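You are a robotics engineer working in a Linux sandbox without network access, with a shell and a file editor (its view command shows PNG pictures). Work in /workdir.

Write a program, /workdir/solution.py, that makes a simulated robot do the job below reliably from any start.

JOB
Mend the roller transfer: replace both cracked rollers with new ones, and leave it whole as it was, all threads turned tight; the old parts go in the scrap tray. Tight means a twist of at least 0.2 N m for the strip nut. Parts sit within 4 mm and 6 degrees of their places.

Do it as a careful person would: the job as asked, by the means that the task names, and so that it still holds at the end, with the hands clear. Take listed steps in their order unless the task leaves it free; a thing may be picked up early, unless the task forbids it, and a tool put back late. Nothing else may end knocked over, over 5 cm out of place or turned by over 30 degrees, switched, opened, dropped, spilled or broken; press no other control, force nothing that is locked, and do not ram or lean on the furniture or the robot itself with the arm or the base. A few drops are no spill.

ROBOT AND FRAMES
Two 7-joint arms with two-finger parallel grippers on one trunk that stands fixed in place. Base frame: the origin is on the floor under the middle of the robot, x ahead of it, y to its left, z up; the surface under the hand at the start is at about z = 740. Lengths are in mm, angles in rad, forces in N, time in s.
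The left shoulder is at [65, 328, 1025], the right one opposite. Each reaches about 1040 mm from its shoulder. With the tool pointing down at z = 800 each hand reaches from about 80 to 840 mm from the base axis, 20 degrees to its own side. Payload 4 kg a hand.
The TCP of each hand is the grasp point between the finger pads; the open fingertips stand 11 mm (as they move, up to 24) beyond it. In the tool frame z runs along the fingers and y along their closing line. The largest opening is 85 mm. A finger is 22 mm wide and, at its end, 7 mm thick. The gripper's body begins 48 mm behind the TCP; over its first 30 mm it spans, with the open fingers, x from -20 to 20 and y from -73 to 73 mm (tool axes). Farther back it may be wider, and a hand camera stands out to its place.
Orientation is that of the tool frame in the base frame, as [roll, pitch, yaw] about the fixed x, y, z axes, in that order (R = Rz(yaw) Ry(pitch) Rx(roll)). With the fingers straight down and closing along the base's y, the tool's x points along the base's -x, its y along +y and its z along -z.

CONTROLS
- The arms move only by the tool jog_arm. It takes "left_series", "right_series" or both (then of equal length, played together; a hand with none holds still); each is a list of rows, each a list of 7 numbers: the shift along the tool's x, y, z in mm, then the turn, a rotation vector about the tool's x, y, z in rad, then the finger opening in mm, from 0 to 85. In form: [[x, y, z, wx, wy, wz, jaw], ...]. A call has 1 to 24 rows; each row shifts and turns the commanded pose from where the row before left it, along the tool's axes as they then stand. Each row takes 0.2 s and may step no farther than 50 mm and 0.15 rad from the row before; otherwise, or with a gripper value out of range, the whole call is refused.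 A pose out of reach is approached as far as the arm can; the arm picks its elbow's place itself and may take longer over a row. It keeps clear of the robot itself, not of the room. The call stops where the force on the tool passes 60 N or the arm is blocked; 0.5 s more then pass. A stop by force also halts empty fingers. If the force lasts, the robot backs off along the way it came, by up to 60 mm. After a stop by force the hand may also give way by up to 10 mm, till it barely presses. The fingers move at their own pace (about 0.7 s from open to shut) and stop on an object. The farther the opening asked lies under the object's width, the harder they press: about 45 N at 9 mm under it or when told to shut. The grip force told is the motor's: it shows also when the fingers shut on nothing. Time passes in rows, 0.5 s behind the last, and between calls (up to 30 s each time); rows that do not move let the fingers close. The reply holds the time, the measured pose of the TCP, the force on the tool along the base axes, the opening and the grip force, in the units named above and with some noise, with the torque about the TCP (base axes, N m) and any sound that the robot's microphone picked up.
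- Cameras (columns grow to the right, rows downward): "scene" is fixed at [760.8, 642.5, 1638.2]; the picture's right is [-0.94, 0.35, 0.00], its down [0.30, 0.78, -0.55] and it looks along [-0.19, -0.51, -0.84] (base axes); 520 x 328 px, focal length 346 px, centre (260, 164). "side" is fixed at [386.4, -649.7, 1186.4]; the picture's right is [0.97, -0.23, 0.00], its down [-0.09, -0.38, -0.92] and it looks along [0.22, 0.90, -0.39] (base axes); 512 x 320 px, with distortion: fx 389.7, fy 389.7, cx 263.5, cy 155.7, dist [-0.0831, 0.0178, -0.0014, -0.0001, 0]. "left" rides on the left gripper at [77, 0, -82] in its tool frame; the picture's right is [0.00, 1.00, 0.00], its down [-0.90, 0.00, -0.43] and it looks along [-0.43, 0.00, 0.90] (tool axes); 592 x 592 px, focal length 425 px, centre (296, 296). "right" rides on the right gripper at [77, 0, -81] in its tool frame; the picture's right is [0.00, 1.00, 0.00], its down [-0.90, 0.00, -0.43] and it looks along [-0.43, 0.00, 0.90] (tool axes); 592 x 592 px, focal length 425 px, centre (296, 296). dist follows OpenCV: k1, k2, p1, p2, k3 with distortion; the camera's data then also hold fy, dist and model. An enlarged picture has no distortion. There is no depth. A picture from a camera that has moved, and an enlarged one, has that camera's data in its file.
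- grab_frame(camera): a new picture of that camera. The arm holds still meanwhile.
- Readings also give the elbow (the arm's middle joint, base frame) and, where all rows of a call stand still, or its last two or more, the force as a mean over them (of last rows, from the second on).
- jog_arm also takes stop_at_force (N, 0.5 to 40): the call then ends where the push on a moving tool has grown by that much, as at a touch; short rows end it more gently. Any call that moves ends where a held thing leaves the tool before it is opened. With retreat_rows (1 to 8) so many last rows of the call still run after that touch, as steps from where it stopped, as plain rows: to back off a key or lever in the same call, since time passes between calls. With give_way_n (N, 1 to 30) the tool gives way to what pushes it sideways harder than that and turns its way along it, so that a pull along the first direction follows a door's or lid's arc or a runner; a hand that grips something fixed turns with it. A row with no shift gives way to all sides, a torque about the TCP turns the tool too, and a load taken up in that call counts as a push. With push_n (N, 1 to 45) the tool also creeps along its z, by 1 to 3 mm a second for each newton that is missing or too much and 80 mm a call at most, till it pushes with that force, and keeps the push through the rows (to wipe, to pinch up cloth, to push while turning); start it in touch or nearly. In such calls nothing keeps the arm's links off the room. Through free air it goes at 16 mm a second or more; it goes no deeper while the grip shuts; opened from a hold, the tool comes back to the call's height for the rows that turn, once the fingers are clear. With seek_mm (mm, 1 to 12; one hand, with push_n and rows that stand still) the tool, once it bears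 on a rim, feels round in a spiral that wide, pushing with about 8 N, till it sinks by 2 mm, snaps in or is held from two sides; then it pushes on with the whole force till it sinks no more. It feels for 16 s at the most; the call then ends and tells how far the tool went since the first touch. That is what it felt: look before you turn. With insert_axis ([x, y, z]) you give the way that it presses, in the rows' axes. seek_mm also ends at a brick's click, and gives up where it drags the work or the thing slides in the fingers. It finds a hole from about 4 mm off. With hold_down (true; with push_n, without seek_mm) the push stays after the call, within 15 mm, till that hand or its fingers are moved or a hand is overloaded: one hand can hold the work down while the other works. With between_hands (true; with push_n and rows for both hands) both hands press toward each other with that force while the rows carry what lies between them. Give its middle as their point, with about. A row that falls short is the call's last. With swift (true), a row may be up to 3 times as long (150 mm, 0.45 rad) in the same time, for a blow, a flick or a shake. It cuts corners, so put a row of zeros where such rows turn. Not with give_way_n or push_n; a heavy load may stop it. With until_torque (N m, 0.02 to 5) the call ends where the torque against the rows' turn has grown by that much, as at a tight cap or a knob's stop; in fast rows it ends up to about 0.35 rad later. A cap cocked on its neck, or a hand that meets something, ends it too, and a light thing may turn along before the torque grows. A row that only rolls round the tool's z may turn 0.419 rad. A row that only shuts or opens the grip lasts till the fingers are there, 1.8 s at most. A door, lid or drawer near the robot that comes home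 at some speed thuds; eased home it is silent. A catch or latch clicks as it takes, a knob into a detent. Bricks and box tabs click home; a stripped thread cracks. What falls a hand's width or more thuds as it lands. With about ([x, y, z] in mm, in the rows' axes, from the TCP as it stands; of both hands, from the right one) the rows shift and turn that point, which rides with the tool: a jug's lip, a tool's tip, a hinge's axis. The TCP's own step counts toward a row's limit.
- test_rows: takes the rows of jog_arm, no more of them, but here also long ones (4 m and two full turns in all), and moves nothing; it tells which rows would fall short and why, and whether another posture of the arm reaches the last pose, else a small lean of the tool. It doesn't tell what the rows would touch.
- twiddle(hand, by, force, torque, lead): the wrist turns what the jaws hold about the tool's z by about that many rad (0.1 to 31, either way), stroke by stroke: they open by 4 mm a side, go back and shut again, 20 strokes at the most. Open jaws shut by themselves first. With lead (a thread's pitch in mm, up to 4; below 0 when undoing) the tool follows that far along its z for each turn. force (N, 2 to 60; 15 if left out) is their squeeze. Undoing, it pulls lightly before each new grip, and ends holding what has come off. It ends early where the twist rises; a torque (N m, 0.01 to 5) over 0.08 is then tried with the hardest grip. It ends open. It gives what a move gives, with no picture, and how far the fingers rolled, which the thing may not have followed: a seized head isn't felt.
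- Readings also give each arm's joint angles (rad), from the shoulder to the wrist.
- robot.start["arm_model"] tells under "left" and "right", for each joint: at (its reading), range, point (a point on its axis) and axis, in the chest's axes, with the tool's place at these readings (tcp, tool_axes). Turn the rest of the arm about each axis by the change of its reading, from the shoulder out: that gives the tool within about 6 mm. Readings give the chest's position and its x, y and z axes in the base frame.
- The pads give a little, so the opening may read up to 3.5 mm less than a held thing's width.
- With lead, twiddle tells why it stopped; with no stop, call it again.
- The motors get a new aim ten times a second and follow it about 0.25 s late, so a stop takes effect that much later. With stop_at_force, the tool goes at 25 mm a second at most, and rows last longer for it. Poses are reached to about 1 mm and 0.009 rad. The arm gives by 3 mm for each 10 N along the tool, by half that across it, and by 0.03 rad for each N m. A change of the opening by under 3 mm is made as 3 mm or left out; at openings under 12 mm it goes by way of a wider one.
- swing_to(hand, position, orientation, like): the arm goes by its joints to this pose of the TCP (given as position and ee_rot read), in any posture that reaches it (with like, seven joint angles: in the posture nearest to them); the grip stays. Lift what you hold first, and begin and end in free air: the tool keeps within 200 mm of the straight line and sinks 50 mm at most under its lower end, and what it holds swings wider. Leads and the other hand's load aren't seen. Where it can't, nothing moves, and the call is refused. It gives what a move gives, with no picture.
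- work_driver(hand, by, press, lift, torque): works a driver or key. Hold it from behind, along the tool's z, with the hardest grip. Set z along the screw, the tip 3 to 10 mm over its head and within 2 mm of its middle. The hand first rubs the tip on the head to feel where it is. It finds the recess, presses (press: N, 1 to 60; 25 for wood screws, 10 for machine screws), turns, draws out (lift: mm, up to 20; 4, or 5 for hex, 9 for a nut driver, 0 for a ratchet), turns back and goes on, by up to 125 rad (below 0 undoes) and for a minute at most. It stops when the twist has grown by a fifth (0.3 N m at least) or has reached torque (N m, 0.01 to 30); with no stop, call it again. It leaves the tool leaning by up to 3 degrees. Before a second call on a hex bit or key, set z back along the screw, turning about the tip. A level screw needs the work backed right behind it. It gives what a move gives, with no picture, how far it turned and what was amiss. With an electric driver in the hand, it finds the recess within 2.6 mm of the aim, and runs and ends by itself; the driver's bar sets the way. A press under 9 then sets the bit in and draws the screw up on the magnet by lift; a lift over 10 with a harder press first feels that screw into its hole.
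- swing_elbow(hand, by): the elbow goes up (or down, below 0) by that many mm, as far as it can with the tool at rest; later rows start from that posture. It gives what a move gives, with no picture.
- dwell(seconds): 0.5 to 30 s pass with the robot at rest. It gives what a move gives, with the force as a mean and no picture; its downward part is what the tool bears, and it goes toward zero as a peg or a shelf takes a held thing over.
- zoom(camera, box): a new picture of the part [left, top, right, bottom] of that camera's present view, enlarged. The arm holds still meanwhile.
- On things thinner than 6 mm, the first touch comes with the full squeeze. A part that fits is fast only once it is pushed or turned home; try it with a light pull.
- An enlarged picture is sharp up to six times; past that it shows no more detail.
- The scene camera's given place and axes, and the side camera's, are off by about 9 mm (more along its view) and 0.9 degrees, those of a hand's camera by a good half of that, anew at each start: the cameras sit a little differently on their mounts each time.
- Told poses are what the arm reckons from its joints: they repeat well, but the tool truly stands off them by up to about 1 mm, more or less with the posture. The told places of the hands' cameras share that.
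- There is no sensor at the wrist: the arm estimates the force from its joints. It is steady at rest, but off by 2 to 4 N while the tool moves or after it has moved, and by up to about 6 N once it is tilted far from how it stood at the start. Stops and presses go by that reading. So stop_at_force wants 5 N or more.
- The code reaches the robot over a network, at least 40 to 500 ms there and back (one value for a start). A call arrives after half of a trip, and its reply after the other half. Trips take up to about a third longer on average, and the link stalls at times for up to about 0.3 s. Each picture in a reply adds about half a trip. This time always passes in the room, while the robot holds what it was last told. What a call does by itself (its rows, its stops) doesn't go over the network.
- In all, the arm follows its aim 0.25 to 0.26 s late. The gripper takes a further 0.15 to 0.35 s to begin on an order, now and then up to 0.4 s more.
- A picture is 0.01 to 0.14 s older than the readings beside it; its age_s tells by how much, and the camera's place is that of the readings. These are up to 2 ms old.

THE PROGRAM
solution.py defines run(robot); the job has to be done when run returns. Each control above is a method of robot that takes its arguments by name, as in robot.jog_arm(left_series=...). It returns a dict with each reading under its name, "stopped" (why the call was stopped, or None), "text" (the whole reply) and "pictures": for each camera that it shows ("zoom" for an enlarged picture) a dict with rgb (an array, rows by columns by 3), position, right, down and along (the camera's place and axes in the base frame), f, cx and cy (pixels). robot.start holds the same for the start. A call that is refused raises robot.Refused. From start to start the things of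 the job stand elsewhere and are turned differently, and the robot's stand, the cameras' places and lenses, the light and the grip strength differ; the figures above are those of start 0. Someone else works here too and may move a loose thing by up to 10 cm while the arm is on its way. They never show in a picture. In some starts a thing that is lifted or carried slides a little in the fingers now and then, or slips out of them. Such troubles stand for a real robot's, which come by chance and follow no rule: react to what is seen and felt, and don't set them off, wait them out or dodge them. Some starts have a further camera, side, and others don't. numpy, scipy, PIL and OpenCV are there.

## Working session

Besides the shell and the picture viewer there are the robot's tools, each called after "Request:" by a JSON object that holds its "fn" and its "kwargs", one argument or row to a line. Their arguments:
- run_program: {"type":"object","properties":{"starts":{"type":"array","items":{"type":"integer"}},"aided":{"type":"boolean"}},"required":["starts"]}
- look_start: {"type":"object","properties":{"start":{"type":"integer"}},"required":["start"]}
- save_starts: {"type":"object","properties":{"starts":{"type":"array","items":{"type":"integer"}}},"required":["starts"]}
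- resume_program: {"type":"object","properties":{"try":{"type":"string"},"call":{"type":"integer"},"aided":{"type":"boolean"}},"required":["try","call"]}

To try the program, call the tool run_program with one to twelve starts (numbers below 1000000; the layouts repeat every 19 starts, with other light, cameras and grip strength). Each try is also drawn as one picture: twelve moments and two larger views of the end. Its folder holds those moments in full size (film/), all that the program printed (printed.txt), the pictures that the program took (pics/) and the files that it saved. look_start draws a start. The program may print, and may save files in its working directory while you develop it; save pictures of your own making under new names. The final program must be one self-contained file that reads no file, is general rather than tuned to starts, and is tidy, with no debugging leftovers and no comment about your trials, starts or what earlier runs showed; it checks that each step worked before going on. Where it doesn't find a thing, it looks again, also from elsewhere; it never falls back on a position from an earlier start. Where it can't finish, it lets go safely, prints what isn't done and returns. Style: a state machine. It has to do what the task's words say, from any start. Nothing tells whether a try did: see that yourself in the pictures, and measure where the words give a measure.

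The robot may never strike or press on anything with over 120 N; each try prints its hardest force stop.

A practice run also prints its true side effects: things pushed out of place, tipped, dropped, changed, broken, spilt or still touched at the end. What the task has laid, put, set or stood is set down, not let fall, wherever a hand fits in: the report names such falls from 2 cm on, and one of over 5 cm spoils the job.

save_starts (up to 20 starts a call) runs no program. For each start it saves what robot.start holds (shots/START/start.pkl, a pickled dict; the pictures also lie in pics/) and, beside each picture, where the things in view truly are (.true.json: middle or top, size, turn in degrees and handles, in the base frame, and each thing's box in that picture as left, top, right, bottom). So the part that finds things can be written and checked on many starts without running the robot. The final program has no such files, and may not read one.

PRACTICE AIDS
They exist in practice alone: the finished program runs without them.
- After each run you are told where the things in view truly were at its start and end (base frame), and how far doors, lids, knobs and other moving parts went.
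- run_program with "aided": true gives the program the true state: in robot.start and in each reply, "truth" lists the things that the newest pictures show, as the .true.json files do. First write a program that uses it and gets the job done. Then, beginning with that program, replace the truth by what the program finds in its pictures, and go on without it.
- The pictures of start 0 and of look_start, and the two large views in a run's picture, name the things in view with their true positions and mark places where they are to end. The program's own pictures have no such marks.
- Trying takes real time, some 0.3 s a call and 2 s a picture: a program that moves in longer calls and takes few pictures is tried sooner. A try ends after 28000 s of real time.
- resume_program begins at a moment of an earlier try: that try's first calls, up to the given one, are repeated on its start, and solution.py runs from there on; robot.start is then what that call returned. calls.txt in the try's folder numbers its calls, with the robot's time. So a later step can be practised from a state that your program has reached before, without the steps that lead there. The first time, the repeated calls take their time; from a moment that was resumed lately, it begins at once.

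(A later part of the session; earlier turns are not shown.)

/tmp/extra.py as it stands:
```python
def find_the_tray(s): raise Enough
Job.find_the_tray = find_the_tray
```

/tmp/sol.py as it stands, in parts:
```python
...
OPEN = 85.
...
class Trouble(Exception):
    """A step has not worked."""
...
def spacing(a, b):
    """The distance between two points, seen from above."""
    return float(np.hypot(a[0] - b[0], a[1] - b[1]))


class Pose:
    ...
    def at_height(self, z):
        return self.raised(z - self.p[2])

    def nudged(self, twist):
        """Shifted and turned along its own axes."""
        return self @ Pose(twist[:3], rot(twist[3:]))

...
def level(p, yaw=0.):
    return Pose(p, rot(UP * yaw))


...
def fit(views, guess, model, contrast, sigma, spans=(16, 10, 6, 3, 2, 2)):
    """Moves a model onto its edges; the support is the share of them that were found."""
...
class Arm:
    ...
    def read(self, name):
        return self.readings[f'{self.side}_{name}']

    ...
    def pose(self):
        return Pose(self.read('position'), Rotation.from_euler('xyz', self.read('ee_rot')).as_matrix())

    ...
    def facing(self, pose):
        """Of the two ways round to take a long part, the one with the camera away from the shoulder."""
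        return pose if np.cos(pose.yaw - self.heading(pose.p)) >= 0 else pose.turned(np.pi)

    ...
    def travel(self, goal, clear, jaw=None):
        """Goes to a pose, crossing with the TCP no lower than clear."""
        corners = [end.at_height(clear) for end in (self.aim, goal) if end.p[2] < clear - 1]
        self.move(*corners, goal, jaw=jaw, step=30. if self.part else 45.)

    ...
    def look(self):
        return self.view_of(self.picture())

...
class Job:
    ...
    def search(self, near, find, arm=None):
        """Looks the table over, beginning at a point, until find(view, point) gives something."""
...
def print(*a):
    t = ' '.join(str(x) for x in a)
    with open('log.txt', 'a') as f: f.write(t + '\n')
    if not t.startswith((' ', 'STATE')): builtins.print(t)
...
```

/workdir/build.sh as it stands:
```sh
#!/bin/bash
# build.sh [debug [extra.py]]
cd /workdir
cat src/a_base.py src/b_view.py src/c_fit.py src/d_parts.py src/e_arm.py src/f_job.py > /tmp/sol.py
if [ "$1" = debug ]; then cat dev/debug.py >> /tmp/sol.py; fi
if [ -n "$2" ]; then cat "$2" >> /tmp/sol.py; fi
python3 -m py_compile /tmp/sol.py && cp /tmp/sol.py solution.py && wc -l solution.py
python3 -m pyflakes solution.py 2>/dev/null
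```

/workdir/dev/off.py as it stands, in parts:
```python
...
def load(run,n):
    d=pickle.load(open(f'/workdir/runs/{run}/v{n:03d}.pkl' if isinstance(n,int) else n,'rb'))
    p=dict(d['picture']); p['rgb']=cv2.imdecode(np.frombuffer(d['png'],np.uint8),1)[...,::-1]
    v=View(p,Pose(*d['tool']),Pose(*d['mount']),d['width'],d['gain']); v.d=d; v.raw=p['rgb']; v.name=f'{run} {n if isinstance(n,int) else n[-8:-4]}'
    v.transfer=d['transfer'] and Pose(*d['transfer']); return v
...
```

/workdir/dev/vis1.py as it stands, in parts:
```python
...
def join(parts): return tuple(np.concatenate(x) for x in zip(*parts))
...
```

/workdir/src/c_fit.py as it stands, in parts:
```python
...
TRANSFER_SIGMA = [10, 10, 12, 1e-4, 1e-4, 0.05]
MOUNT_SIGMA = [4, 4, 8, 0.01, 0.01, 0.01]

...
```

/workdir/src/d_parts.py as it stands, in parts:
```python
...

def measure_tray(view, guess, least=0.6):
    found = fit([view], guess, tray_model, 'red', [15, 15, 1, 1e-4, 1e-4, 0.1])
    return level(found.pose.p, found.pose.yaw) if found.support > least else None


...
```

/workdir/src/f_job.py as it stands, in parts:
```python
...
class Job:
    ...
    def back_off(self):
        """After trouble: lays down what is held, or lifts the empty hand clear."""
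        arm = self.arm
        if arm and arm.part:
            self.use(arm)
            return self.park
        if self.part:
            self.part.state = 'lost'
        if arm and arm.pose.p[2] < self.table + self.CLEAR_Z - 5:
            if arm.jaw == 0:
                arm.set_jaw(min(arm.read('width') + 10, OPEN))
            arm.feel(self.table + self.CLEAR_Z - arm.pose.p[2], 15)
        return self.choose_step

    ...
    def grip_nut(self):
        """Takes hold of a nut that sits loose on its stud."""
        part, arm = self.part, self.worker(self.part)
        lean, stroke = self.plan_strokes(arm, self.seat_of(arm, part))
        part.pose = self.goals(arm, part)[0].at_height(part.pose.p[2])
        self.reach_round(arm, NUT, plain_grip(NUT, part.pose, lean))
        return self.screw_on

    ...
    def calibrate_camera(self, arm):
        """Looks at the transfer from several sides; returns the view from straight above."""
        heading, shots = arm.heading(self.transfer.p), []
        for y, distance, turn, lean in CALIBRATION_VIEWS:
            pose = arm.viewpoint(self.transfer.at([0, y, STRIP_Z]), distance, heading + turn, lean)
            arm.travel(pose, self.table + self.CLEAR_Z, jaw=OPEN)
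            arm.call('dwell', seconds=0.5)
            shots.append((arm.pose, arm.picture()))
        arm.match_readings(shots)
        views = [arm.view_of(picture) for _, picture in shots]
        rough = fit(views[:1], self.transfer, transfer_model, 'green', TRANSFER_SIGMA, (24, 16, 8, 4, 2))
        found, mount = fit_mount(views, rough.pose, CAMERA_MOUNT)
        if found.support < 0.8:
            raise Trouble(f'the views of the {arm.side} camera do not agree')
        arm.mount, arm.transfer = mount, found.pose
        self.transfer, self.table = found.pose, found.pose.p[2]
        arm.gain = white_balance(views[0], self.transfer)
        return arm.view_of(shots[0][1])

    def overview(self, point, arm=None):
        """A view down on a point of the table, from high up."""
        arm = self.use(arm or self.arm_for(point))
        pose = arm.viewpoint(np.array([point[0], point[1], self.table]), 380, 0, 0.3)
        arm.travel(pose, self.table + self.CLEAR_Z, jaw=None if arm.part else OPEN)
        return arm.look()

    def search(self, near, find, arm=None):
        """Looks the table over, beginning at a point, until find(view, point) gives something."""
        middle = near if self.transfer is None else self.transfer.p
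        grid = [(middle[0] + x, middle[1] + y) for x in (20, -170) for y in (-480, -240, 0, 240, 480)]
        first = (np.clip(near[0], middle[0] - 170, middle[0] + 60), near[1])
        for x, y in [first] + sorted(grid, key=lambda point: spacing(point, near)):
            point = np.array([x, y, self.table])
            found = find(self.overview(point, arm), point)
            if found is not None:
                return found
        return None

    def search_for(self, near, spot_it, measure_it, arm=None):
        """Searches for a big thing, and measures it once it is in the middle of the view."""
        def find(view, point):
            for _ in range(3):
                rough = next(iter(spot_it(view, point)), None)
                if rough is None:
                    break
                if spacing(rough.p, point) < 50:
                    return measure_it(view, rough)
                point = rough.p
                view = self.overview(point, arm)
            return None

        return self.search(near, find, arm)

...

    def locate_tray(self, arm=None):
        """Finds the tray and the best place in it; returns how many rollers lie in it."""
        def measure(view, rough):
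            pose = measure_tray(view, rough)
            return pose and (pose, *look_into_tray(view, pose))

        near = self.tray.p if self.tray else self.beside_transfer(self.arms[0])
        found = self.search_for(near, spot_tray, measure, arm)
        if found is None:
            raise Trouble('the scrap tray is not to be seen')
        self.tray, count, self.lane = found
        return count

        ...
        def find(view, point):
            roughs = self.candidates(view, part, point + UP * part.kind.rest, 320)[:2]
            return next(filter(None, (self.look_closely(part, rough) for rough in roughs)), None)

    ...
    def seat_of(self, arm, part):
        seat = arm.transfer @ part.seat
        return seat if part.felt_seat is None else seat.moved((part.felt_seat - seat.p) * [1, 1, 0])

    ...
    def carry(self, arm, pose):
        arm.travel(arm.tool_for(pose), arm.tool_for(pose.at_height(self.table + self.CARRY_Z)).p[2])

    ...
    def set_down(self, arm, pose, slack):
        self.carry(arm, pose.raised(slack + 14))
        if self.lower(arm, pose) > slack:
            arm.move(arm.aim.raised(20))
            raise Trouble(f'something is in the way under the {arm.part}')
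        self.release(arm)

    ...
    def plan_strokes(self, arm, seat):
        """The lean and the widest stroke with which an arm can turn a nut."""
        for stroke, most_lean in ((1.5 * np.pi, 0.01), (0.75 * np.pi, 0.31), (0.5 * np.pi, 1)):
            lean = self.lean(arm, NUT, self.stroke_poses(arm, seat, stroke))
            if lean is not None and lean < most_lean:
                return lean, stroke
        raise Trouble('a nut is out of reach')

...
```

```bash
cd /workdir && cat > /tmp/t1.py <<'EOF'
exec(open('/workdir/dev/off.py').read())
import re
items=[]
for run in sorted(glob.glob('/workdir/runs/01[679]_start*')):
    name=run.split('/')[-1]
    lines=open(run+'/log.txt').read().split('\n')
    tray=None; state=None; first=False
    for l in lines:
        m=re.match(r'    TRAY \d+ \[(.*?)\]',l)
        if m:
            a=np.array(m.group(1).split(),float); tray=level(a[:3],np.radians(a[5]))
        if l.startswith('STATE'): state=l.split()[1]; first=True
        m=re.match(r'    v(\d+) ',l)
        if m and state=='scrap' and first:
            first=False
            items.append((load(name,int(m.group(1))),tray))
for spans in [(6,3,2,2),(8,4,2,2),(4,2,2)]:
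  for sig in ([15,15,1,1e-4,1e-4,0.1],[2,2,1,1e-4,1e-4,0.02]):
    print(spans,sig)
    for sh in [(0,0),(3,0),(0,3),(10,0),(-10,0),(0,10),(30,0),(-30,0),(60,0),(-60,0),(20,20)]:
        r=[fit([v],t.nudged([*sh,0,0,0,0]),tray_model,'red',sig,spans) for v,t in items]
        s=np.array([f.support for f in r])
        print('  ',sh,'support min %.2f med %.2f max %.2f'%(s.min(),np.median(s),s.max()))
EOF
python3 /tmp/t1.py
```

```text
(6, 3, 2, 2) [15, 15, 1, 0.0001, 0.0001, 0.1]
   (0, 0) support min 0.82 med 0.89 max 0.92
   (3, 0) support min 0.63 med 0.89 max 0.92
   (0, 3) support min 0.05 med 0.41 max 0.91
   (10, 0) support min 0.57 med 0.82 max 0.85
   (-10, 0) support min 0.53 med 0.58 max 0.64
   (0, 10) support min 0.01 med 0.30 max 0.35
   (30, 0) support min 0.74 med 0.81 max 0.87
   (-30, 0) support min 0.48 med 0.51 max 0.62
   (60, 0) support min 0.66 med 0.76 max 0.81
   (-60, 0) support min 0.37 med 0.45 max 0.54
   (20, 20) support min 0.00 med 0.00 max 0.03
(6, 3, 2, 2) [2, 2, 1, 0.0001, 0.0001, 0.02]
   (0, 0) support min 0.82 med 0.89 max 0.92
   (3, 0) support min 0.82 med 0.89 max 0.92
   (0, 3) support min 0.05 med 0.41 max 0.91
   (10, 0) support min 0.60 med 0.82 max 0.85
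   (-10, 0) support min 0.53 med 0.58 max 0.64
   (0, 10) support min 0.01 med 0.30 max 0.35
   (30, 0) support min 0.74 med 0.81 max 0.86
   (-30, 0) support min 0.47 med 0.51 max 0.60
   (60, 0) support min 0.66 med 0.76 max 0.81
   (-60, 0) support min 0.37 med 0.45 max 0.54
   (20, 20) support min 0.00 med 0.00 max 0.03
(8, 4, 2, 2) [15, 15, 1, 0.0001, 0.0001, 0.1]
   (0, 0) support min 0.82 med 0.89 max 0.92
   (3, 0) support min 0.82 med 0.89 max 0.92
   (0, 3) support min 0.41 med 0.89 max 0.92
   (10, 0) support min 0.57 med 0.82 max 0.85
   (-10, 0) support min 0.53 med 0.58 max 0.82
   (0, 10) support min 0.01 med 0.30 max 0.35
   (30, 0) support min 0.74 med 0.81 max 0.87
   (-30, 0) support min 0.47 med 0.51 max 0.62
   (60, 0) support min 0.66 med 0.76 max 0.81
   (-60, 0) support min 0.38 med 0.46 max 0.54
   (20, 20) support min 0.00 med 0.00 max 0.03
(8, 4, 2, 2) [2, 2, 1, 0.0001, 0.0001, 0.02]
   (0, 0) support min 0.82 med 0.89 max 0.92
   (3, 0) support min 0.82 med 0.89 max 0.92
   (0, 3) support min 0.53 med 0.89 max 0.92
   (10, 0) support min 0.60 med 0.82 max 0.85
   (-10, 0) support min 0.53 med 0.58 max 0.82
   (0, 10) support min 0.01 med 0.30 max 0.35
   (30, 0) support min 0.74 med 0.81 max 0.86
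   (-30, 0) support min 0.47 med 0.51 max 0.62
   (60, 0) support min 0.66 med 0.76 max 0.81
   (-60, 0) support min 0.38 med 0.45 max 0.54
   (20, 20) support min 0.00 med 0.00 max 0.03
(4, 2, 2) [15, 15, 1, 0.0001, 0.0001, 0.1]
   (0, 0) support min 0.41 med 0.89 max 0.92
   (3, 0) support min 0.55 med 0.86 max 0.92
   (0, 3) support min 0.05 med 0.33 max 0.88
   (10, 0) support min 0.56 med 0.82 max 0.85
   (-10, 0) support min 0.40 med 0.58 max 0.64
   (0, 10) support min 0.01 med 0.30 max 0.35
   (30, 0) support min 0.52 med 0.81 max 0.86
   (-30, 0) support min 0.48 med 0.51 max 0.60
   (60, 0) support min 0.47 med 0.76 max 0.81
   (-60, 0) support min 0.37 med 0.44 max 0.54
   (20, 20) support min 0.00 med 0.00 max 0.03
(4, 2, 2) [2, 2, 1, 0.0001, 0.0001, 0.02]
   (0, 0) support min 0.41 med 0.89 max 0.92
   (3, 0) support min 0.55 med 0.86 max 0.92
   (0, 3) support min 0.05 med 0.33 max 0.88
   (10, 0) support min 0.56 med 0.82 max 0.85
   (-10, 0) support min 0.39 med 0.58 max 0.64
   (0, 10) support min 0.01 med 0.30 max 0.35
   (30, 0) support min 0.53 med 0.81 max 0.86
   (-30, 0) support min 0.48 med 0.51 max 0.60
   (60, 0) support min 0.47 med 0.76 max 0.81
   (-60, 0) support min 0.37 med 0.44 max 0.54
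   (20, 20) support min 0.00 med 0.00 max 0.02
```

```bash
cd /workdir/runs/019_start50 && awk '/STATE screw_on/{f=1} /STATE check_nut/{f=0; print "----"} f' log.txt | sed -E 's/ q .*//; s/F\[[^]]*\]//' | awk '{print}' | cut -c1-130 | awk 'NR>=12' | head -120
```

```text
      #302 t740 r jog_a n24  p[688.2, -49.7, 829.7]  M[-0.01, -0.25, -0.14] w23.9/43.0
      #303 t742 r jog_a n9  p[688.9, -49.5, 829.5]  M[-0.01, 0.12, -0.18] w23.9/43.0
      #304 t750 r jog_a n16 {'swift': True} p[689.9, -50.9, 829.2]  M[0.19, 0.01, -0.03] w23.9/43.0
      #305 t755 r jog_a n24 {'until_torque': 0.3} p[687.7, -49.6, 828.7]  M[-0.12, -0.03, -0.02] w23.9/42.8
      #306 t758 r jog_a n9 {'until_torque': 0.3} p[689.2, -49.1, 828.5]  M[0.31, -0.04, -0.11] w23.9/42.8
      #307 t765 r jog_a n16 {'swift': True} p[690.3, -51.0, 828.5]  M[0.1, -0.26, -0.21] w23.9/42.4
      #308 t772 r jog_a n24 {'until_torque': 0.3} p[687.4, -49.6, 827.8]  M[-0.06, 0.11, -0.26] w23.9/42.8
      #309 t775 r jog_a n9 {'until_torque': 0.3} p[689.2, -48.8, 827.8]  M[0.21, -0.03, -0.08] w23.9/42.3
      #310 t782 r jog_a n16 {'swift': True} p[689.7, -50.9, 828.5]  M[0.0, -0.52, -0.28] w23.9/42.7
      #311 t790 r jog_a n24 {'until_torque': 0.3} p[688.1, -49.8, 828.1]  M[0.01, -0.39, -0.22] w23.9/42.4
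      #312 t794 r jog_a n9 {'until_torque': 0.3} p[689.0, -49.4, 827.8]  M[0.15, -0.3, -0.05] w23.9/43.2
      #313 t801 r jog_a n16 {'swift': True} p[689.3, -50.7, 827.1]  M[-0.08, -0.21, -0.14] w23.9/42.9
      #314 t808 r jog_a n24 {'until_torque': 0.3} p[688.1, -49.9, 826.4]  M[-0.16, 0.0, -0.25] w23.9/43.1
      #315 t811 r jog_a n9 {'until_torque': 0.3} p[688.8, -49.8, 826.5]  M[0.04, -0.06, -0.06] w23.9/42.6
      #316 t818 r jog_a n16 {'swift': True} p[690.1, -50.9, 826.5]  M[-0.16, -0.05, -0.06] w23.9/42.8
      #317 t820 r jog_a n24 {'until_torque': 0.3} p[689.7, -51.4, 826.5]  M[0.28, 0.09, -0.47] w23.9/43.1
      #318 t824 r jog_a n7 {'swift': True} p[688.7, -50.5, 826.8]  M[-0.04, -0.12, -0.12] w25.6/42.8
      #319 t825 r jog_a n1  p[688.8, -50.5, 826.8]  M[0.11, -0.23, 0.25] w25.6/42.6
      #320 t826 r jog_a n1  p[688.6, -50.4, 826.8]  M[0.27, -0.32, 0.2] w26.0/42.9
      #321 t827 r jog_a n1  p[688.5, -50.3, 826.7]  M[0.08, -0.25, -0.01] w26.0/42.6
      #322 t828 r jog_a n1  p[689.0, -50.6, 826.7]  M[0.1, -0.08, 0.02] w26.0/42.8
      #323 t829 r jog_a n1  p[688.9, -50.6, 826.7]  M[-0.07, -0.32, -0.09] w26.0/42.7
      #324 t830 r jog_a n1  p[688.8, -50.5, 826.7]  M[-0.03, -0.23, -0.16] w25.6/42.4
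      #325 t831 r jog_a n1  p[688.9, -50.5, 826.6]  M[0.01, -0.17, -0.28] w25.6/42.6
      #326 t832 r jog_a n1  p[688.9, -50.5, 826.6]  M[0.14, -0.22, -0.29] w25.3/42.8
      #327 t833 r jog_a n1  p[688.8, -50.4, 826.6]  M[0.09, -0.02, -0.38] w24.9/42.1
      #328 t834 r jog_a n1  p[688.8, -50.4, 826.6]  M[-0.04, -0.1, -0.38] w24.3/43.0
      #329 t835 r jog_a n1  p[688.7, -50.3, 826.6]  M[0.11, -0.09, -0.07] w23.9/42.8
      #330 t836 r jog_a n1  p[688.5, -50.1, 826.6]  M[0.06, -0.05, 0.21] w23.9/42.6
      #331 t837 r jog_a n1  p[688.7, -50.3, 826.6]  M[0.16, -0.15, 0.43] w24.3/42.9
      #332 t838 r jog_a n1  p[688.8, -50.4, 826.6]  M[0.22, -0.27, 0.38] w24.3/42.9
      #333 t839 r jog_a n1  p[688.8, -50.3, 826.5]  M[0.31, -0.08, 0.4] w24.3/42.6
      #334 t840 r jog_a n1  p[688.6, -50.1, 826.5]  M[-0.03, -0.15, 0.23] w24.9/43.1
    TIGHT True 0.23 24.9
      #335 t841 r jog_a n1  p[688.8, -51.2, 826.2]  M[0.03, -0.08, -0.15] w37.6/0.0
      #336 t842 r jog_a n1  p[688.1, -50.2, 857.0]  M[-0.16, -0.23, -0.18] w37.6/0.0
----
STATE screw_on nut (x -69, y +0) #354 t873 wall 1632
    STROKES (0.0, 4.71238898038469)
      #355 t878 r jog_a n24  p[550.9, -50.4, 831.6]  M[0.34, -0.14, -0.14] w23.9/42.3
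      #356 t881 r jog_a n9  p[550.9, -50.0, 831.4]  M[-0.03, 0.08, -0.09] w23.9/42.9
      #357 t888 r jog_a n16 {'swift': True} p[551.8, -50.9, 831.8]  M[0.12, -0.54, -0.04] w23.9/43.0
      #358 t894 r jog_a n24  p[550.4, -49.8, 831.2]  M[0.16, -0.35, 0.03] w23.9/42.3
      #359 t896 r jog_a n9  p[551.2, -49.7, 831.1]  M[0.08, -0.13, -0.05] w23.9/43.2
      #360 t904 r jog_a n16 {'swift': True} p[552.2, -50.7, 831.6]  M[0.01, 0.26, -0.16] w23.9/42.4
      #361 t909 r jog_a n24  p[550.4, -49.9, 831.1]  M[-0.06, 0.27, -0.11] w23.9/43.2
      #362 t912 r jog_a n9  p[551.2, -49.5, 830.7]  M[0.03, -0.21, -0.08] w23.9/43.0
      #363 t919 r jog_a n16 {'swift': True} p[551.7, -50.7, 830.2]  M[-0.05, -0.03, 0.02] w23.9/42.9
      #364 t925 r jog_a n24  p[550.8, -50.3, 829.6]  M[-0.29, 0.0, -0.27] w23.9/42.2
      #365 t927 r jog_a n9  p[551.2, -50.1, 829.3]  M[0.13, 0.0, -0.25] w23.9/42.9
      #366 t935 r jog_a n16 {'swift': True} p[552.0, -50.8, 829.8]  M[0.13, -0.35, -0.14] w23.9/42.9
      #367 t941 r jog_a n24 {'until_torque': 0.3} p[550.2, -49.9, 829.3]  M[0.09, -0.42, -0.26] w23.9/42.9
      #368 t944 r jog_a n9 {'until_torque': 0.3} p[551.2, -49.5, 829.0]  M[0.07, -0.09, -0.1] w23.9/43.1
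      #369 t951 r jog_a n16 {'swift': True} p[552.3, -51.1, 828.7]  M[0.0, -0.12, -0.26] w23.9/43.1
      #370 t959 r jog_a n24 {'until_torque': 0.3} p[550.2, -49.8, 828.1]  M[-0.06, -0.03, -0.19] w23.9/42.8
      #371 t962 r jog_a n9 {'until_torque': 0.3} p[551.4, -49.1, 828.2]  M[0.38, -0.3, -0.28] w23.9/43.0
      #372 t969 r jog_a n16 {'swift': True} p[551.9, -50.7, 828.3]  M[-0.01, -0.29, -0.01] w23.9/42.7
      #373 t975 r jog_a n24 {'until_torque': 0.3} p[550.6, -49.9, 827.6]  M[-0.05, -0.32, -0.11] w23.9/43.3
      #374 t978 r jog_a n9 {'until_torque': 0.3} p[551.2, -49.7, 827.3]  M[0.29, -0.18, -0.01] w23.9/42.9
      #375 t985 r jog_a n16 {'swift': True} p[551.7, -50.8, 827.3]  M[0.13, -0.51, -0.17] w23.9/43.0
      #376 t992 r jog_a n24 {'until_torque': 0.3} p[550.6, -50.2, 827.1]  M[0.07, -0.12, -0.16] w23.9/43.0
      #377 t995 r jog_a n9 {'until_torque': 0.3} p[551.2, -49.8, 826.7]  M[-0.08, -0.39, -0.02] w23.9/42.7
      #378 t1002 r jog_a n16 {'swift': True} p[551.8, -50.7, 826.9]  M[0.06, -0.34, -0.2] w24.9/43.0
      #379 t1003 r jog_a n1  p[551.8, -50.7, 826.9]  M[0.05, -0.33, -0.2] w24.9/42.8
      #380 t1004 r jog_a n1  p[551.8, -50.7, 826.9]  M[0.22, -0.43, -0.16] w24.9/43.0
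      #381 t1005 r jog_a n1  p[551.7, -50.8, 826.9]  M[0.1, -0.31, -0.1] w24.9/43.2
      #382 t1006 r jog_a n1  p[551.7, -50.8, 826.9]  M[0.05, -0.29, -0.17] w24.9/42.8
      #383 t1007 r jog_a n1  p[551.7, -50.8, 826.9]  M[0.01, -0.16, -0.22] w24.9/42.9
      #384 t1008 r jog_a n1  p[551.7, -50.8, 826.9]  M[-0.01, -0.24, -0.15] w24.9/42.7
      #385 t1009 r jog_a n1  p[551.7, -50.8, 826.9]  M[0.21, -0.42, -0.08] w24.9/42.4
      #386 t1010 r jog_a n1  p[551.6, -50.8, 826.9]  M[0.13, -0.29, -0.16] w24.9/43.3
      #387 t1011 r jog_a n1  p[551.6, -50.8, 826.9]  M[0.26, -0.22, -0.16] w24.9/43.2
      #388 t1012 r jog_a n1  p[551.6, -50.8, 826.8]  M[0.23, -0.56, 0.02] w24.9/42.9
      #389 t1013 r jog_a n1  p[551.5, -50.9, 826.8]  M[0.22, -0.41, -0.03] w24.9/42.5
      #390 t1014 r jog_a n1  p[551.5, -50.9, 826.8]  M[0.2, -0.39, -0.06] w24.9/42.5
      #391 t1015 r jog_a n1  p[551.5, -50.9, 826.8]  M[0.14, -0.26, -0.05] w24.9/42.7
      #392 t1016 r jog_a n1  p[551.5, -50.9, 826.7]  M[0.32, -0.37, 0.29] w24.9/42.7
      #393 t1017 r jog_a n1  p[551.3, -50.6, 826.7]  M[0.22, -0.42, 0.23] w25.3/43.0
      #394 t1018 r jog_a n1  p[551.6, -51.1, 826.7]  M[0.19, -0.12, 0.13] w25.3/42.5
      #395 t1019 r jog_a n1  p[551.5, -51.3, 826.8]  M[0.11, -0.23, 0.3] w25.6/42.9
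      #396 t1020 r jog_a n1  p[551.4, -51.0, 826.7]  M[0.22, -0.28, 0.26] w25.6/42.9
      #397 t1021 r jog_a n1  p[551.4, -51.2, 826.7]  M[0.2, -0.23, 0.3] w26.0/43.2
      #398 t1022 r jog_a n1  p[551.4, -51.2, 826.6]  M[0.16, -0.02, 0.08] w26.0/43.0
      #399 t1023 r jog_a n1  p[551.2, -51.1, 826.5]  M[0.28, -0.14, 0.11] w26.0/43.1
      #400 t1024 r jog_a n1  p[551.3, -51.2, 826.5]  M[0.39, -0.23, 0.09] w26.0/42.3
      #401 t1025 r jog_a n1  p[551.2, -51.0, 826.5]  M[0.42, -0.26, 0.12] w25.6/42.7
      #402 t1026 r jog_a n1  p[551.2, -50.6, 826.3]  M[0.47, -0.27, 0.03] w25.6/42.8
      #403 t1027 r jog_a n1  p[551.4, -51.2, 826.4]  M[0.42, -0.17, -0.06] w25.3/43.2
      #404 t1028 r jog_a n1  p[551.4, -51.3, 826.4]  M[0.48, -0.18, -0.11] w24.9/42.6
      #405 t1029 r jog_a n1  p[551.2, -51.3, 826.4]  M[0.36, -0.24, -0.09] w24.3/42.5
      #406 t1030 r jog_a n1  p[551.2, -51.2, 826.4]  M[0.26, -0.36, 0.21] w23.9/43.1
    TIGHT False 0.21 23.9
      #407 t1034 r jog_a n9 {'swift': True} p[551.5, -50.5, 826.6]  M[0.38, -0.34, -0.01] w25.3/43.2
      #408 t1035 r jog_a n24 {'until_torque': 0.3} p[552.7, -51.1, 826.2]  M[0.25, -0.37, -0.29] w25.6/42.5
      #409 t1038 r jog_a n6 {'swift': True} p[550.3, -50.3, 826.1]  M[-0.12, -0.38, -0.03] w25.3/43.1
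      #410 t1040 r jog_a n1  p[549.9, -50.1, 826.1]  M[0.03, -0.48, 0.5] w25.6/42.6
      #411 t1040 r jog_a n1  p[550.0, -50.1, 826.0]  M[-0.13, -0.36, 0.4] w25.6/42.8
      #412 t1041 r jog_a n1  p[550.3, -50.1, 826.0]  M[0.15, -0.52, 0.36] w25.6/42.4
      #413 t1042 r jog_a n1  p[550.7, -50.2, 826.0]  M[-0.12, -0.44, 0.29] w26.0/42.7
      #414 t1044 r jog_a n1  p[550.2, -50.0, 825.9]  M[0.09, -0.43, 0.25] w26.0/43.1
      #415 t1044 r jog_a n1  p[550.6, -50.1, 825.9]  M[0.3, -0.36, 0.15] w26.0/43.2
      #416 t1046 r jog_a n1  p[550.5, -49.9, 825.9]  M[0.41, -0.47, 0.15] w26.0/42.6
      #417 t1046 r jog_a n1  p[550.6, -50.0, 825.9]  M[0.15, -0.4, 0.21] w25.6/42.3
      #418 t1048 r jog_a n1  p[550.4, -49.8, 825.8]  M[0.28, -0.27, 0.02] w25.6/42.7
      #419 t1049 r jog_a n1  p[550.7, -50.0, 825.8]  M[0.27, -0.24, 0.1] w25.3/42.9
      #420 t1050 r jog_a n1  p[551.0, -50.4, 826.0]  M[0.24, -0.09, -0.03] w24.9/42.8
      #421 t1051 r jog_a n1  p[550.8, -50.3, 826.0]  M[0.15, -0.17, -0.01] w24.3/42.7
      #422 t1052 r jog_a n1  p[550.7, -50.1, 826.0]  M[0.12, -0.11, 0.19] w23.9/42.6
      #423 t1053 r jog_a n1  p[550.6, -49.8, 826.1]  M[0.22, -0.28, 0.43] w24.3/42.8
      #424 t1054 r jog_a n1  p[550.7, -49.8, 826.1]  M[0.04, -0.43, 0.53] w24.3/43.0
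      #425 t1054 r jog_a n1  p[550.7, -49.8, 826.1]  M[0.14, -0.1, 0.26] w24.9/42.9
    TIGHT True 0.26 24.9
      #426 t1056 r jog_a n1  p[550.8, -49.9, 826.1]  M[0.08, -0.21, -0.17] w37.6/0.1
      #427 t1057 r jog_a n1  p[550.5, -50.5, 856.5]  M[-0.05, -0.53, -0.23] w37.6/0.1
----
```

```bash
cd /workdir && cat > /tmp/t2.py <<'EOF'
import re,glob,numpy as np
rows=[]
for run in sorted(glob.glob('/workdir/runs/01[679]_start*')):
    L=open(run+'/log.txt').read().split('\n')
    def mz(l):
        m=re.search(r'M\[(.*?)\] w([\d.]+)/([\d.]+)',l)
        return (float(m.group(1).split(',')[2]),float(m.group(2)),float(m.group(3))) if m else None
    out=[]
    for i,l in enumerate(L):
        if l.startswith('STATE screw_on'): st=i
        if l.startswith('    TIGHT True'):
            pk=max(mz(x)[0] for x in L[i-3:i] if mz(x))
            z=[mz(x)[0] for x in L[i+1:i+3]]
            free=[mz(x)[0] for x in L[st:i] if mz(x) and 'swift' in x][:5]
            nf=sum(x.startswith('    TIGHT False') for x in L[st:i])
            out.append('%s pk %.2f open %.2f %.2f free %.2f F%.0f false %d'%(L[i-1].split()[2],pk,*z,np.mean(free),mz(L[i-1])[2],nf))
            rows.append((pk,np.mean(z),np.mean(free)))
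    print(run.split('/')[-1],' | '.join(out))
r=np.array(rows); print(len(r)); 
for n,a in (('peak',r[:,0]),('open',r[:,1]),('free',r[:,2]),('peak-open',r[:,0]-r[:,1]),('peak-free',r[:,0]-r[:,2])): print(n,'%.2f %.2f %.2f sd %.2f'%(a.min(),np.median(a),a.max(),a.std()))
EOF
python3 /tmp/t2.py
```

```text
016_start19 l pk 0.53 open -0.15 -0.23 free -0.11 F41 false 1 | l pk 0.77 open -0.16 -0.29 free -0.11 F42 false 0
016_start20 r pk 0.60 open -0.17 0.10 free -0.17 F40 false 1 | r pk 0.46 open -0.24 -0.26 free -0.09 F40 false 3
016_start21 l pk 0.69 open 0.07 0.19 free 0.16 F39 false 0 | l pk 0.81 open 0.12 0.09 free 0.17 F40 false 0
016_start22 
016_start23 l pk 0.69 open -0.10 0.00 free -0.00 F45 false 2 | l pk 0.60 open 0.08 -0.15 free 0.03 F45 false 0
016_start24 r pk 0.80 open 0.08 0.08 free 0.13 F38 false 0 | r pk 0.74 open 0.07 -0.05 free 0.04 F38 false 0
016_start25 r pk 0.65 open -0.07 0.00 free 0.05 F43 false 0 | r pk 0.69 open -0.03 -0.08 free 0.00 F43 false 0
016_start26 l pk 0.65 open -0.07 -0.18 free -0.06 F52 false 0 | l pk 0.71 open 0.05 -0.05 free -0.05 F52 false 0
016_start27 l pk 0.57 open -0.09 0.09 free 0.06 F37 false 0 | l pk 0.67 open 0.07 -0.15 free -0.04 F37 false 2
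016_start28 l pk 0.55 open -0.05 0.03 free -0.02 F49 false 0 | l pk 0.60 open 0.04 -0.16 free -0.08 F49 false 0
016_start29 r pk 0.71 open 0.02 0.12 free 0.16 F43 false 0 | r pk 0.60 open 0.12 0.04 free 0.14 F44 false 0
016_start30 l pk 0.81 open 0.08 0.10 free 0.04 F44 false 0 | l pk 0.63 open 0.03 -0.01 free 0.04 F45 false 0
017_start21 l pk 0.73 open 0.09 0.20 free 0.10 F40 false 0 | l pk 0.73 open 0.19 0.05 free 0.10 F40 false 0
017_start22 r pk 0.67 open 0.06 0.10 free 0.02 F46 false 0 | l pk 0.89 open 0.20 0.07 free 0.17 F46 false 0
017_start26 l pk 0.57 open -0.16 -0.06 free -0.03 F52 false 0 | l pk 0.59 open 0.04 -0.05 free -0.03 F52 false 0
017_start31 r pk 0.49 open -0.16 -0.05 free -0.02 F50 false 0 | r pk 0.64 open -0.06 -0.09 free -0.09 F50 false 0
017_start32 l pk 0.51 open 0.00 -0.04 free 0.02 F38 false 1
017_start33 r pk 0.51 open 0.06 0.02 free -0.04 F45 false 1 | r pk 0.48 open -0.06 -0.06 free 0.03 F45 false 0
017_start34 l pk 0.55 open -0.01 -0.07 free -0.05 F38 false 0 | l pk 0.67 open -0.05 0.01 free 0.00 F38 false 0
017_start35 l pk 0.52 open -0.02 0.00 free -0.09 F37 false 2 | l pk 0.33 open -0.01 -0.14 free -0.10 F38 false 0
017_start36 r pk 0.83 open 0.07 0.21 free 0.14 F51 false 0 | r pk 0.82 open 0.09 0.16 free 0.15 F51 false 0
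017_start37 r pk 0.65 open -0.05 -0.04 free 0.02 F49 false 2 | r pk 0.68 open -0.13 -0.13 free -0.09 F48 false 1
017_start38 l pk 0.58 open -0.10 -0.23 free -0.17 F51 false 0 | l pk 0.53 open -0.14 -0.12 free -0.11 F51 false 0
017_start39 r pk 0.72 open -0.01 0.03 free 0.03 F41 false 0 | r pk 0.72 open 0.11 -0.06 free 0.00 F42 false 0
019_start40 l pk 0.49 open -0.02 0.02 free -0.11 F44 false 0 | l pk 0.59 open -0.15 -0.17 free -0.00 F44 false 0
019_start41 l pk 0.74 open 0.10 0.06 free 0.07 F50 false 0 | l pk 0.87 open 0.10 0.04 free 0.13 F50 false 0
019_start42 l pk 0.67 open -0.01 0.13 free 0.14 F44 false 1 | l pk 0.79 open 0.21 -0.04 free 0.13 F44 false 0
019_start43 r pk 0.55 open -0.10 -0.13 free -0.04 F42 false 0 | r pk 0.57 open -0.06 -0.06 free -0.03 F42 false 0
019_start44 r pk 0.87 open 0.06 0.21 free 0.19 F44 false 0 | r pk 0.89 open 0.29 0.17 free 0.20 F43 false 0
019_start45 l pk 0.57 open -0.12 -0.06 free -0.08 F37 false 0 | l pk 0.40 open -0.14 -0.05 free -0.04 F36 false 1
019_start46 l pk 0.56 open -0.02 0.02 free 0.01 F39 false 0 | l pk 0.57 open -0.08 -0.13 free 0.03 F40 false 0
019_start47 l pk 0.64 open 0.11 -0.12 free 0.01 F42 false 0 | l pk 0.64 open -0.11 0.00 free 0.07 F42 false 0
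019_start48 l pk 0.67 open -0.01 0.03 free 0.02 F40 false 0 | l pk 0.67 open 0.05 -0.01 free -0.03 F40 false 0
019_start49 l pk 0.85 open 0.21 0.10 free 0.02 F49 false 0 | l pk 0.68 open 0.03 0.03 free 0.01 F49 false 0
019_start50 r pk 0.40 open -0.15 -0.18 free -0.14 F43 false 0 | r pk 0.53 open -0.17 -0.23 free -0.12 F43 false 1
019_start51 l pk 0.54 open -0.11 -0.08 free -0.08 F46 false 0 | l pk 0.57 open 0.01 -0.04 free -0.01 F46 false 0
69
peak 0.33 0.64 0.89 sd 0.12
open -0.25 -0.01 0.23 sd 0.10
free -0.17 0.00 0.20 sd 0.09
peak-open 0.41 0.66 0.99 sd 0.09
peak-free 0.43 0.64 0.88 sd 0.09
```

```bash
cd /workdir && python3 - <<'EOF'
import re
def sub(path, old, new):
    s=open(path).read(); assert s.count(old)==1,(path,old,s.count(old)); open(path,'w').write(s.replace(old,new))
sub('src/c_fit.py','MOUNT_SIGMA = [4','TRAY_SIGMA = [15, 15, 1, 1e-4, 1e-4, 0.1]\nMOUNT_SIGMA = [4')
sub('src/d_parts.py','''def measure_tray(view, guess, least=0.6):
    found = fit([view], guess, tray_model, 'red', [15, 15, 1, 1e-4, 1e-4, 0.1])
    return level(found.pose.p, found.pose.yaw) if found.support > least else None
''','''def measure_tray(view, guess):
    found = fit([view], guess, tray_model, 'red', TRAY_SIGMA)
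    return level(found.pose.p, found.pose.yaw) if found.support > 0.6 else None


def shows_tray_at(view, pose):
    return fit([view], pose, tray_model, 'red', TRAY_SIGMA, (8, 4, 2, 2)).support > 0.6
''')
sub('src/f_job.py','''        arm = self.arm
        for _ in range(3):
            self.carry(arm, arm.facing(self.lane).at_height(self.table + self.CARRY_Z))
            seen = measure_tray(arm.look(), self.tray, least=0.45)
            if seen and spacing(seen.p, self.tray.p) < 6:
                self.set_down(arm, arm.facing(self.lane), slack=30)
                return self.look_for_part
            self.locate_tray(arm)
        raise Trouble('the scrap tray does not stay where it was seen')
''','''        """Lays the held roller in the scrap tray."""
        arm, place = self.arm, self.arm.facing(self.lane)
        self.carry(arm, place.at_height(self.table + self.CARRY_Z))
        if not shows_tray_at(arm.look(), self.tray):
            raise Trouble('the scrap tray does not show where it was seen')
        self.set_down(arm, place, slack=30)
        return self.look_for_part
''')
sub('src/f_job.py',"arm.travel(pose, self.table + self.CLEAR_Z, jaw=None if arm.part else OPEN)","arm.travel(pose, self.table + self.CLEAR_Z, jaw=OPEN)")
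sub('src/f_job.py',"def search(self, near, find, arm=None):","def search(self, near, find):")
sub('src/f_job.py',"found = find(self.overview(point, arm), point)","found = find(self.overview(point), point)")
sub('src/f_job.py',"def search_for(self, near, spot_it, measure_it, arm=None):","def search_for(self, near, spot_it, measure_it):")
sub('src/f_job.py',"                view = self.overview(point, arm)\n","                view = self.overview(point)\n")
sub('src/f_job.py',"return self.search(near, find, arm)","return self.search(near, find)")
sub('src/f_job.py',"def locate_tray(self, arm=None):","def locate_tray(self):")
sub('src/f_job.py',"self.search_for(near, spot_tray, measure, arm)","self.search_for(near, spot_tray, measure)")
EOF
grep -n 'overview(\|survey_front(\|locate_tray(\|\.locate(' src/f_job.py; cat dev/chaos.py
```

```text
150:        self.locate_tray()
156:        if part.kind is CRACKED and self.locate_tray() > scrapped:
158:        elif not self.locate(part, self.arm if part.pose else None):
172:        view = self.overview(self.transfer.p, self.arm)
183:        self.survey_front(arm)
208:            self.locate_tray()
210:            self.survey_front(self.worker(part))
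237:            self.locate_tray()
238:        if not self.locate(part, self.worker(part)):
268:        self.survey_front(arm)
379:        if not self.locate(part, self.arm) or not self.on_seat(part):
444:    def overview(self, point, arm=None):
458:            found = find(self.overview(point), point)
473:                view = self.overview(point)
482:    def locate_tray(self):
614:    def survey_front(self, arm):
617:        self.front = Plan(self.overview(middle, arm), level(middle, self.transfer.yaw), 340)


# ================= CHAOS LAYER (development only): lets held parts fall
class Chaos:
    def __init__(s, robot):
        s._r = robot; s.start = robot.start; s.Refused = robot.Refused
        seed = int(abs(sum(robot.start['right_position'])) * 10) + CHAOS_SEED
        s.rng = np.random.default_rng(seed); s.left = None; s.was = None; s.drops = Counter()
        s.chance, DBG['cap'] = chaos_plan(s.rng, robot.start)
        print('chaos', s.chance, DBG['cap'])
    def __getattr__(s, name): return getattr(s._r, name)
    def jog_arm(s, **k):
        job = DBG['job']; part = job.arm and job.arm.part
        if part and job.arm.hold is not s.was and s.left is None:
            p, most = s.chance.get(part.kind.name, (0, 0))
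            s.left = s.rng.uniform(15, 330) if s.rng.random() < p and s.drops[part] < most else 1e9
        if not part: s.left = None; return s._r.jog_arm(**k)
        key = job.arm.side + '_series'; rows = k[key]
        for i, row in enumerate(rows):
            s.left -= np.linalg.norm(row[:3])
            if s.left < 0:
                w = job.arm.read('width') + 7
                rows = [list(r) for r in rows[:i + 2]]
                for r in rows[max(i - 1, 0):]: r[6] = w
                s._r.jog_arm(**{**k, key: rows + [[0] * 6 + [w]] * 2})
                s._r.jog_arm(**{key: [[0, 0, -20, 0, 0, 0, w]]})
                r = dict(s._r.jog_arm(**{key: [[0] * 6 + [0]]}))
                r['stopped'] = 'chaos'; s.drops[part] += 1; s.left = None
                print('chaos drops', part, 'at', job.transfer.local(r[job.arm.side + '_position']).round())
                return r
        return s._r.jog_arm(**k)
DBG['wrap'] = Chaos
Job.TRIES = 30
_fetch = Job.fetch
def fetch(s):
    part = s.part
    if DBG.get('drag') and not getattr(part, 'dragged', 0) and part.pose.p[2] < s.table + part.kind.rest + 4:
        part.dragged = 1
        if s.locate(part, s.worker(part)): return s.drag_clear
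    return _fetch(s)
Job.fetch = fetch
```

```bash
cd /workdir/runs && for s in 44 45 51; do echo "=== $s"; grep -v '^      ' 019_start$s/log.txt | grep -v '^    v' | grep -B3 -A14 'slipped' | cut -c1-140; done
```

```text
=== 44
    SEEN white roller (x +0, y -66) [ 599.03 -313.32  763.35] tilt 0 
    GRIP right at [ 0.  0. 18.] yaw -0 z [ 0.  0. -1.] 37.0 short 0.0
STATE insert white roller (x +0, y -66) #217 t512 wall 939
insert: the white roller (x +0, y -66) has slipped out of the fingers
STATE back_off white roller (x +0, y -66) #218 t514 wall 942
STATE look_for_part white roller (x +0, y -66) #220 t517 wall 946
    SEEN white roller (x +0, y -66) [ 600.28 -314.78  763.97] tilt 0 
STATE fetch white roller (x +0, y -66) #226 t524 wall 964
    SEEN white roller (x +0, y -66) [ 600.73 -313.93  765.71] tilt 0 
    GRIP right at [ 0.  0. 18.] yaw 0 z [ 0.  0. -1.] 37.0 short 0.0
STATE insert white roller (x +0, y -66) #234 t537 wall 990
    HOLD white roller (x +0, y -66) True [ 1.29  0.09 17.95] pitch 0.18 yaw -0.14 
    SETTLED [ 0.46  0.64  0.38  0.09 -0.07 -0.11]
    LOWERED white roller (x +0, y -66) 1.2
STATE look_for_part white roller (x +0, y -66) #244 t551 wall 1019
    SEEN white roller (x +0, y -66) [ 568.85 -115.5   778.49] tilt 0 
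STATE fetch strip (x +69, y +0) #248 t555 wall 1027
    SEEN strip (x +69, y +0) [424.46 -50.11 745.72] tilt 0 
=== 45
    SEAT strip (x +69, y +0) [-0.72 -0.79  0.76]
STATE park strip (x +69, y +0) #158 t409 wall 752
    PLACE [-146.    2.    6.] yaw -90 tool z [-0.   -0.29 -0.96]
park: the strip (x +69, y +0) has slipped out of the fingers
STATE back_off strip (x +69, y +0) #159 t412 wall 757
STATE look_for_part strip (x +69, y +0) #161 t415 wall 762
    SEEN strip (x +69, y +0) [603.05  99.   796.6 ] tilt 0 
STATE lay_right strip (x +69, y +0) #167 t425 wall 783
    GRIP left at [-0. -0. 20.] yaw -88 z [-0.  0. -1.] 28.0 short 0.0
STATE park strip (x +69, y +0) #174 t441 wall 807
    PLACE [-146.    2.    6.] yaw -90 tool z [-0.  0. -1.]
    LOWERED strip (x +69, y +0) 0.7
STATE take_out cracked roller (x +0, y +66) #178 t450 wall 821
    TRAY 0 [688.69 402.44 740.28   0.     0.     4.81] 
    GRIP left at [ 0.51  1.51 18.21] yaw 0 z [ 0.  0. -1.] 37.0 short 0.0
STATE scrap cracked roller (x +0, y +66) #184 t464 wall 848
    LOWERED cracked roller (x +0, y +66) -0.1
STATE look_for_part cracked roller (x +0, y +66) #190 t475 wall 873
--
    SEEN nut (x +69, y +0) [382.15  55.64 748.22] tilt 0 
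    GRIP left at [ 0.  0. 20.] yaw -0 z [ 0.  0. -1.] 38.0 short 0.0
STATE insert nut (x +69, y +0) #308 t657 wall 1212
insert: the nut (x +69, y +0) has slipped out of the fingers
STATE back_off nut (x +69, y +0) #309 t658 wall 1214
STATE look_for_part nut (x +69, y +0) #311 t662 wall 1218
    SEEN nut (x +69, y +0) [365.99  71.96 751.63] tilt 90 
STATE fetch nut (x +69, y +0) #319 t668 wall 1234
    SEEN nut (x +69, y +0) [366.08  71.74 751.76] tilt 90 
STATE lay_right nut (x +69, y +0) #325 t675 wall 1249
    GRIP right at [-2.31  0.   20.97] yaw 143 z [ 0.31 -0.23 -0.92] 38.0 short 0.0
STATE park nut (x +69, y +0) #334 t702 wall 1280
    PLACE [-258.   -54.     7.5] yaw 180 tool z [-0.78  0.   -0.62]
park: the nut (x +69, y +0) has slipped out of the fingers
STATE back_off nut (x +69, y +0) #335 t706 wall 1288
STATE look_for_part nut (x +69, y +0) #338 t714 wall 1298
    SEEN nut (x +69, y +0) [432.23  44.75 748.53] tilt 180 
STATE fetch nut (x +69, y +0) #343 t721 wall 1311
    SEEN nut (x +69, y +0) [432.34  46.28 748.17] tilt 180 
STATE lay_right nut (x +69, y +0) #348 t731 wall 1327
    GRIP left at [-0.97 -0.02 17.7 ] yaw -131 z [ 0.26  0.29 -0.92] 38.0 short 2.4
STATE park nut (x +69, y +0) #355 t747 wall 1355
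    PLACE [-238.   -44.     7.5] yaw 90 tool z [ 0.    0.78 -0.62]
    LOWERED nut (x +69, y +0) 8.5
STATE fetch nut (x +69, y +0) #361 t763 wall 1389
    SEEN nut (x +69, y +0) [383.44  31.31 748.15] tilt 0 
    GRIP left at [ 0.  0. 20.] yaw -0 z [ 0.  0. -1.] 38.0 short 0.0
STATE insert nut (x +69, y +0) #370 t777 wall 1412
=== 51
STATE fetch nut (x +69, y +0) #286 t630 wall 1166
    SEEN nut (x +69, y +0) [330.95   4.18 747.46] tilt 0 
    GRIP left at [ 0.  0. 20.] yaw -0 z [ 0.  0. -1.] 38.0 short 0.0
fetch: the nut (x +69, y +0) has slipped out of the fingers
STATE back_off nut (x +69, y +0) #293 t641 wall 1188
STATE look_for_part nut (x +69, y +0) #296 t649 wall 1199
    SEEN nut (x +69, y +0) [331.28   5.86 747.25] tilt 0 
STATE fetch nut (x +69, y +0) #299 t651 wall 1205
    SEEN nut (x +69, y +0) [331.04   5.83 747.4 ] tilt 0 
    GRIP left at [ 0.  0. 20.] yaw -0 z [ 0.  0. -1.] 38.0 short 0.0
STATE insert nut (x +69, y +0) #306 t661 wall 1225
    HOLD nut (x +69, y +0) True [ 0.06 -0.14 19.5 ] pitch -0.10 yaw -0.03 
    SETTLED [-0.04  0.26 -0.57  0.08  0.1  -0.16]
    LOWERED nut (x +69, y +0) -0.4
STATE screw_on nut (x +69, y +0) #311 t669 wall 1247
    STROKES (0.0, 4.71238898038469)
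    TIGHT True 0.54 24.8
STATE check_nut nut (x +69, y +0) #355 t810 wall 1530
```

```bash
cd /workdir && ./build.sh; python3 - <<'EOF'
import ast,re,builtins
src=open('/workdir/solution.py').read(); tree=ast.parse(src)
print('longest line',max(map(len,src.split('\n'))))
print('suspect words',re.findall(r'(?i)\b(debug|truth|open\(|pickle|trial|todo|start \d+|aided)\b',src))
names=[n.name for n in ast.walk(tree) if isinstance(n,(ast.FunctionDef,ast.ClassDef))]
names+=[t.id for n in tree.body if isinstance(n,ast.Assign) for t in ast.walk(n) if isinstance(t,ast.Name) and isinstance(t.ctx,ast.Store)]
print('unused',[n for n in set(names) if len(re.findall(r'\b%s\b'%n,src))<2 and not n.startswith('__')])
stored={n.id for n in ast.walk(tree) if isinstance(n,ast.Name) and isinstance(n.ctx,ast.Store)}|{a.arg for a in ast.walk(tree) if isinstance(a,ast.arg)}|set(names)|set(dir(builtins))|{'np','cv2','Rotation','Counter','namedtuple','lru_cache','product','trouble'}
print('undefined',{n.id for n in ast.walk(tree) if isinstance(n,ast.Name) and n.id not in stored})
for f in ast.walk(tree):
    if isinstance(f,ast.FunctionDef):
        used={n.id for n in ast.walk(f) if isinstance(n,ast.Name) and isinstance(n.ctx,ast.Load)}
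        un=[a.arg for a in f.args.args if a.arg not in used and a.arg!='self']+[n.id for n in ast.walk(f) if isinstance(n,ast.Name) and isinstance(n.ctx,ast.Store) and n.id not in used and n.id!='_']
        if un: print('unused local',f.name,un)
print(re.findall(r'print\(.*',src))
EOF
md5sum solution.py
```

```text
1731 solution.py
longest line 110
suspect words []
unused []
undefined set()
unused local strip_model ['eye']
unused local tipped_strip_model ['eye']
unused local tray_model ['eye']
unused local grip_nut ['stroke']
["print(f'{state.__name__}: {trouble}')", "print(f'finish: {trouble}')", "print('Not done: no roller has been replaced.')", "print('Not done: ' + ', '.join(undone) + '.' if undone else 'The transfer is mended.')"]
2fe70963733853c27307b77d0a514c84  solution.py
```

```bash
cd /workdir && python3 - <<'EOF'
p='src/f_job.py'; s=open(p).read()
old="        lean, stroke = self.plan_strokes(arm, self.seat_of(arm, part))\n"
assert s.count(old)==1
open(p,'w').write(s.replace(old,"        lean, _ = self.plan_strokes(arm, self.seat_of(arm, part))\n"))
EOF
./build.sh; md5sum solution.py; cp solution.py /tmp/final_020.py
```

```text
1731 solution.py
090a2b3f2b13d0ce0956cd73bf3bf164  solution.py
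```

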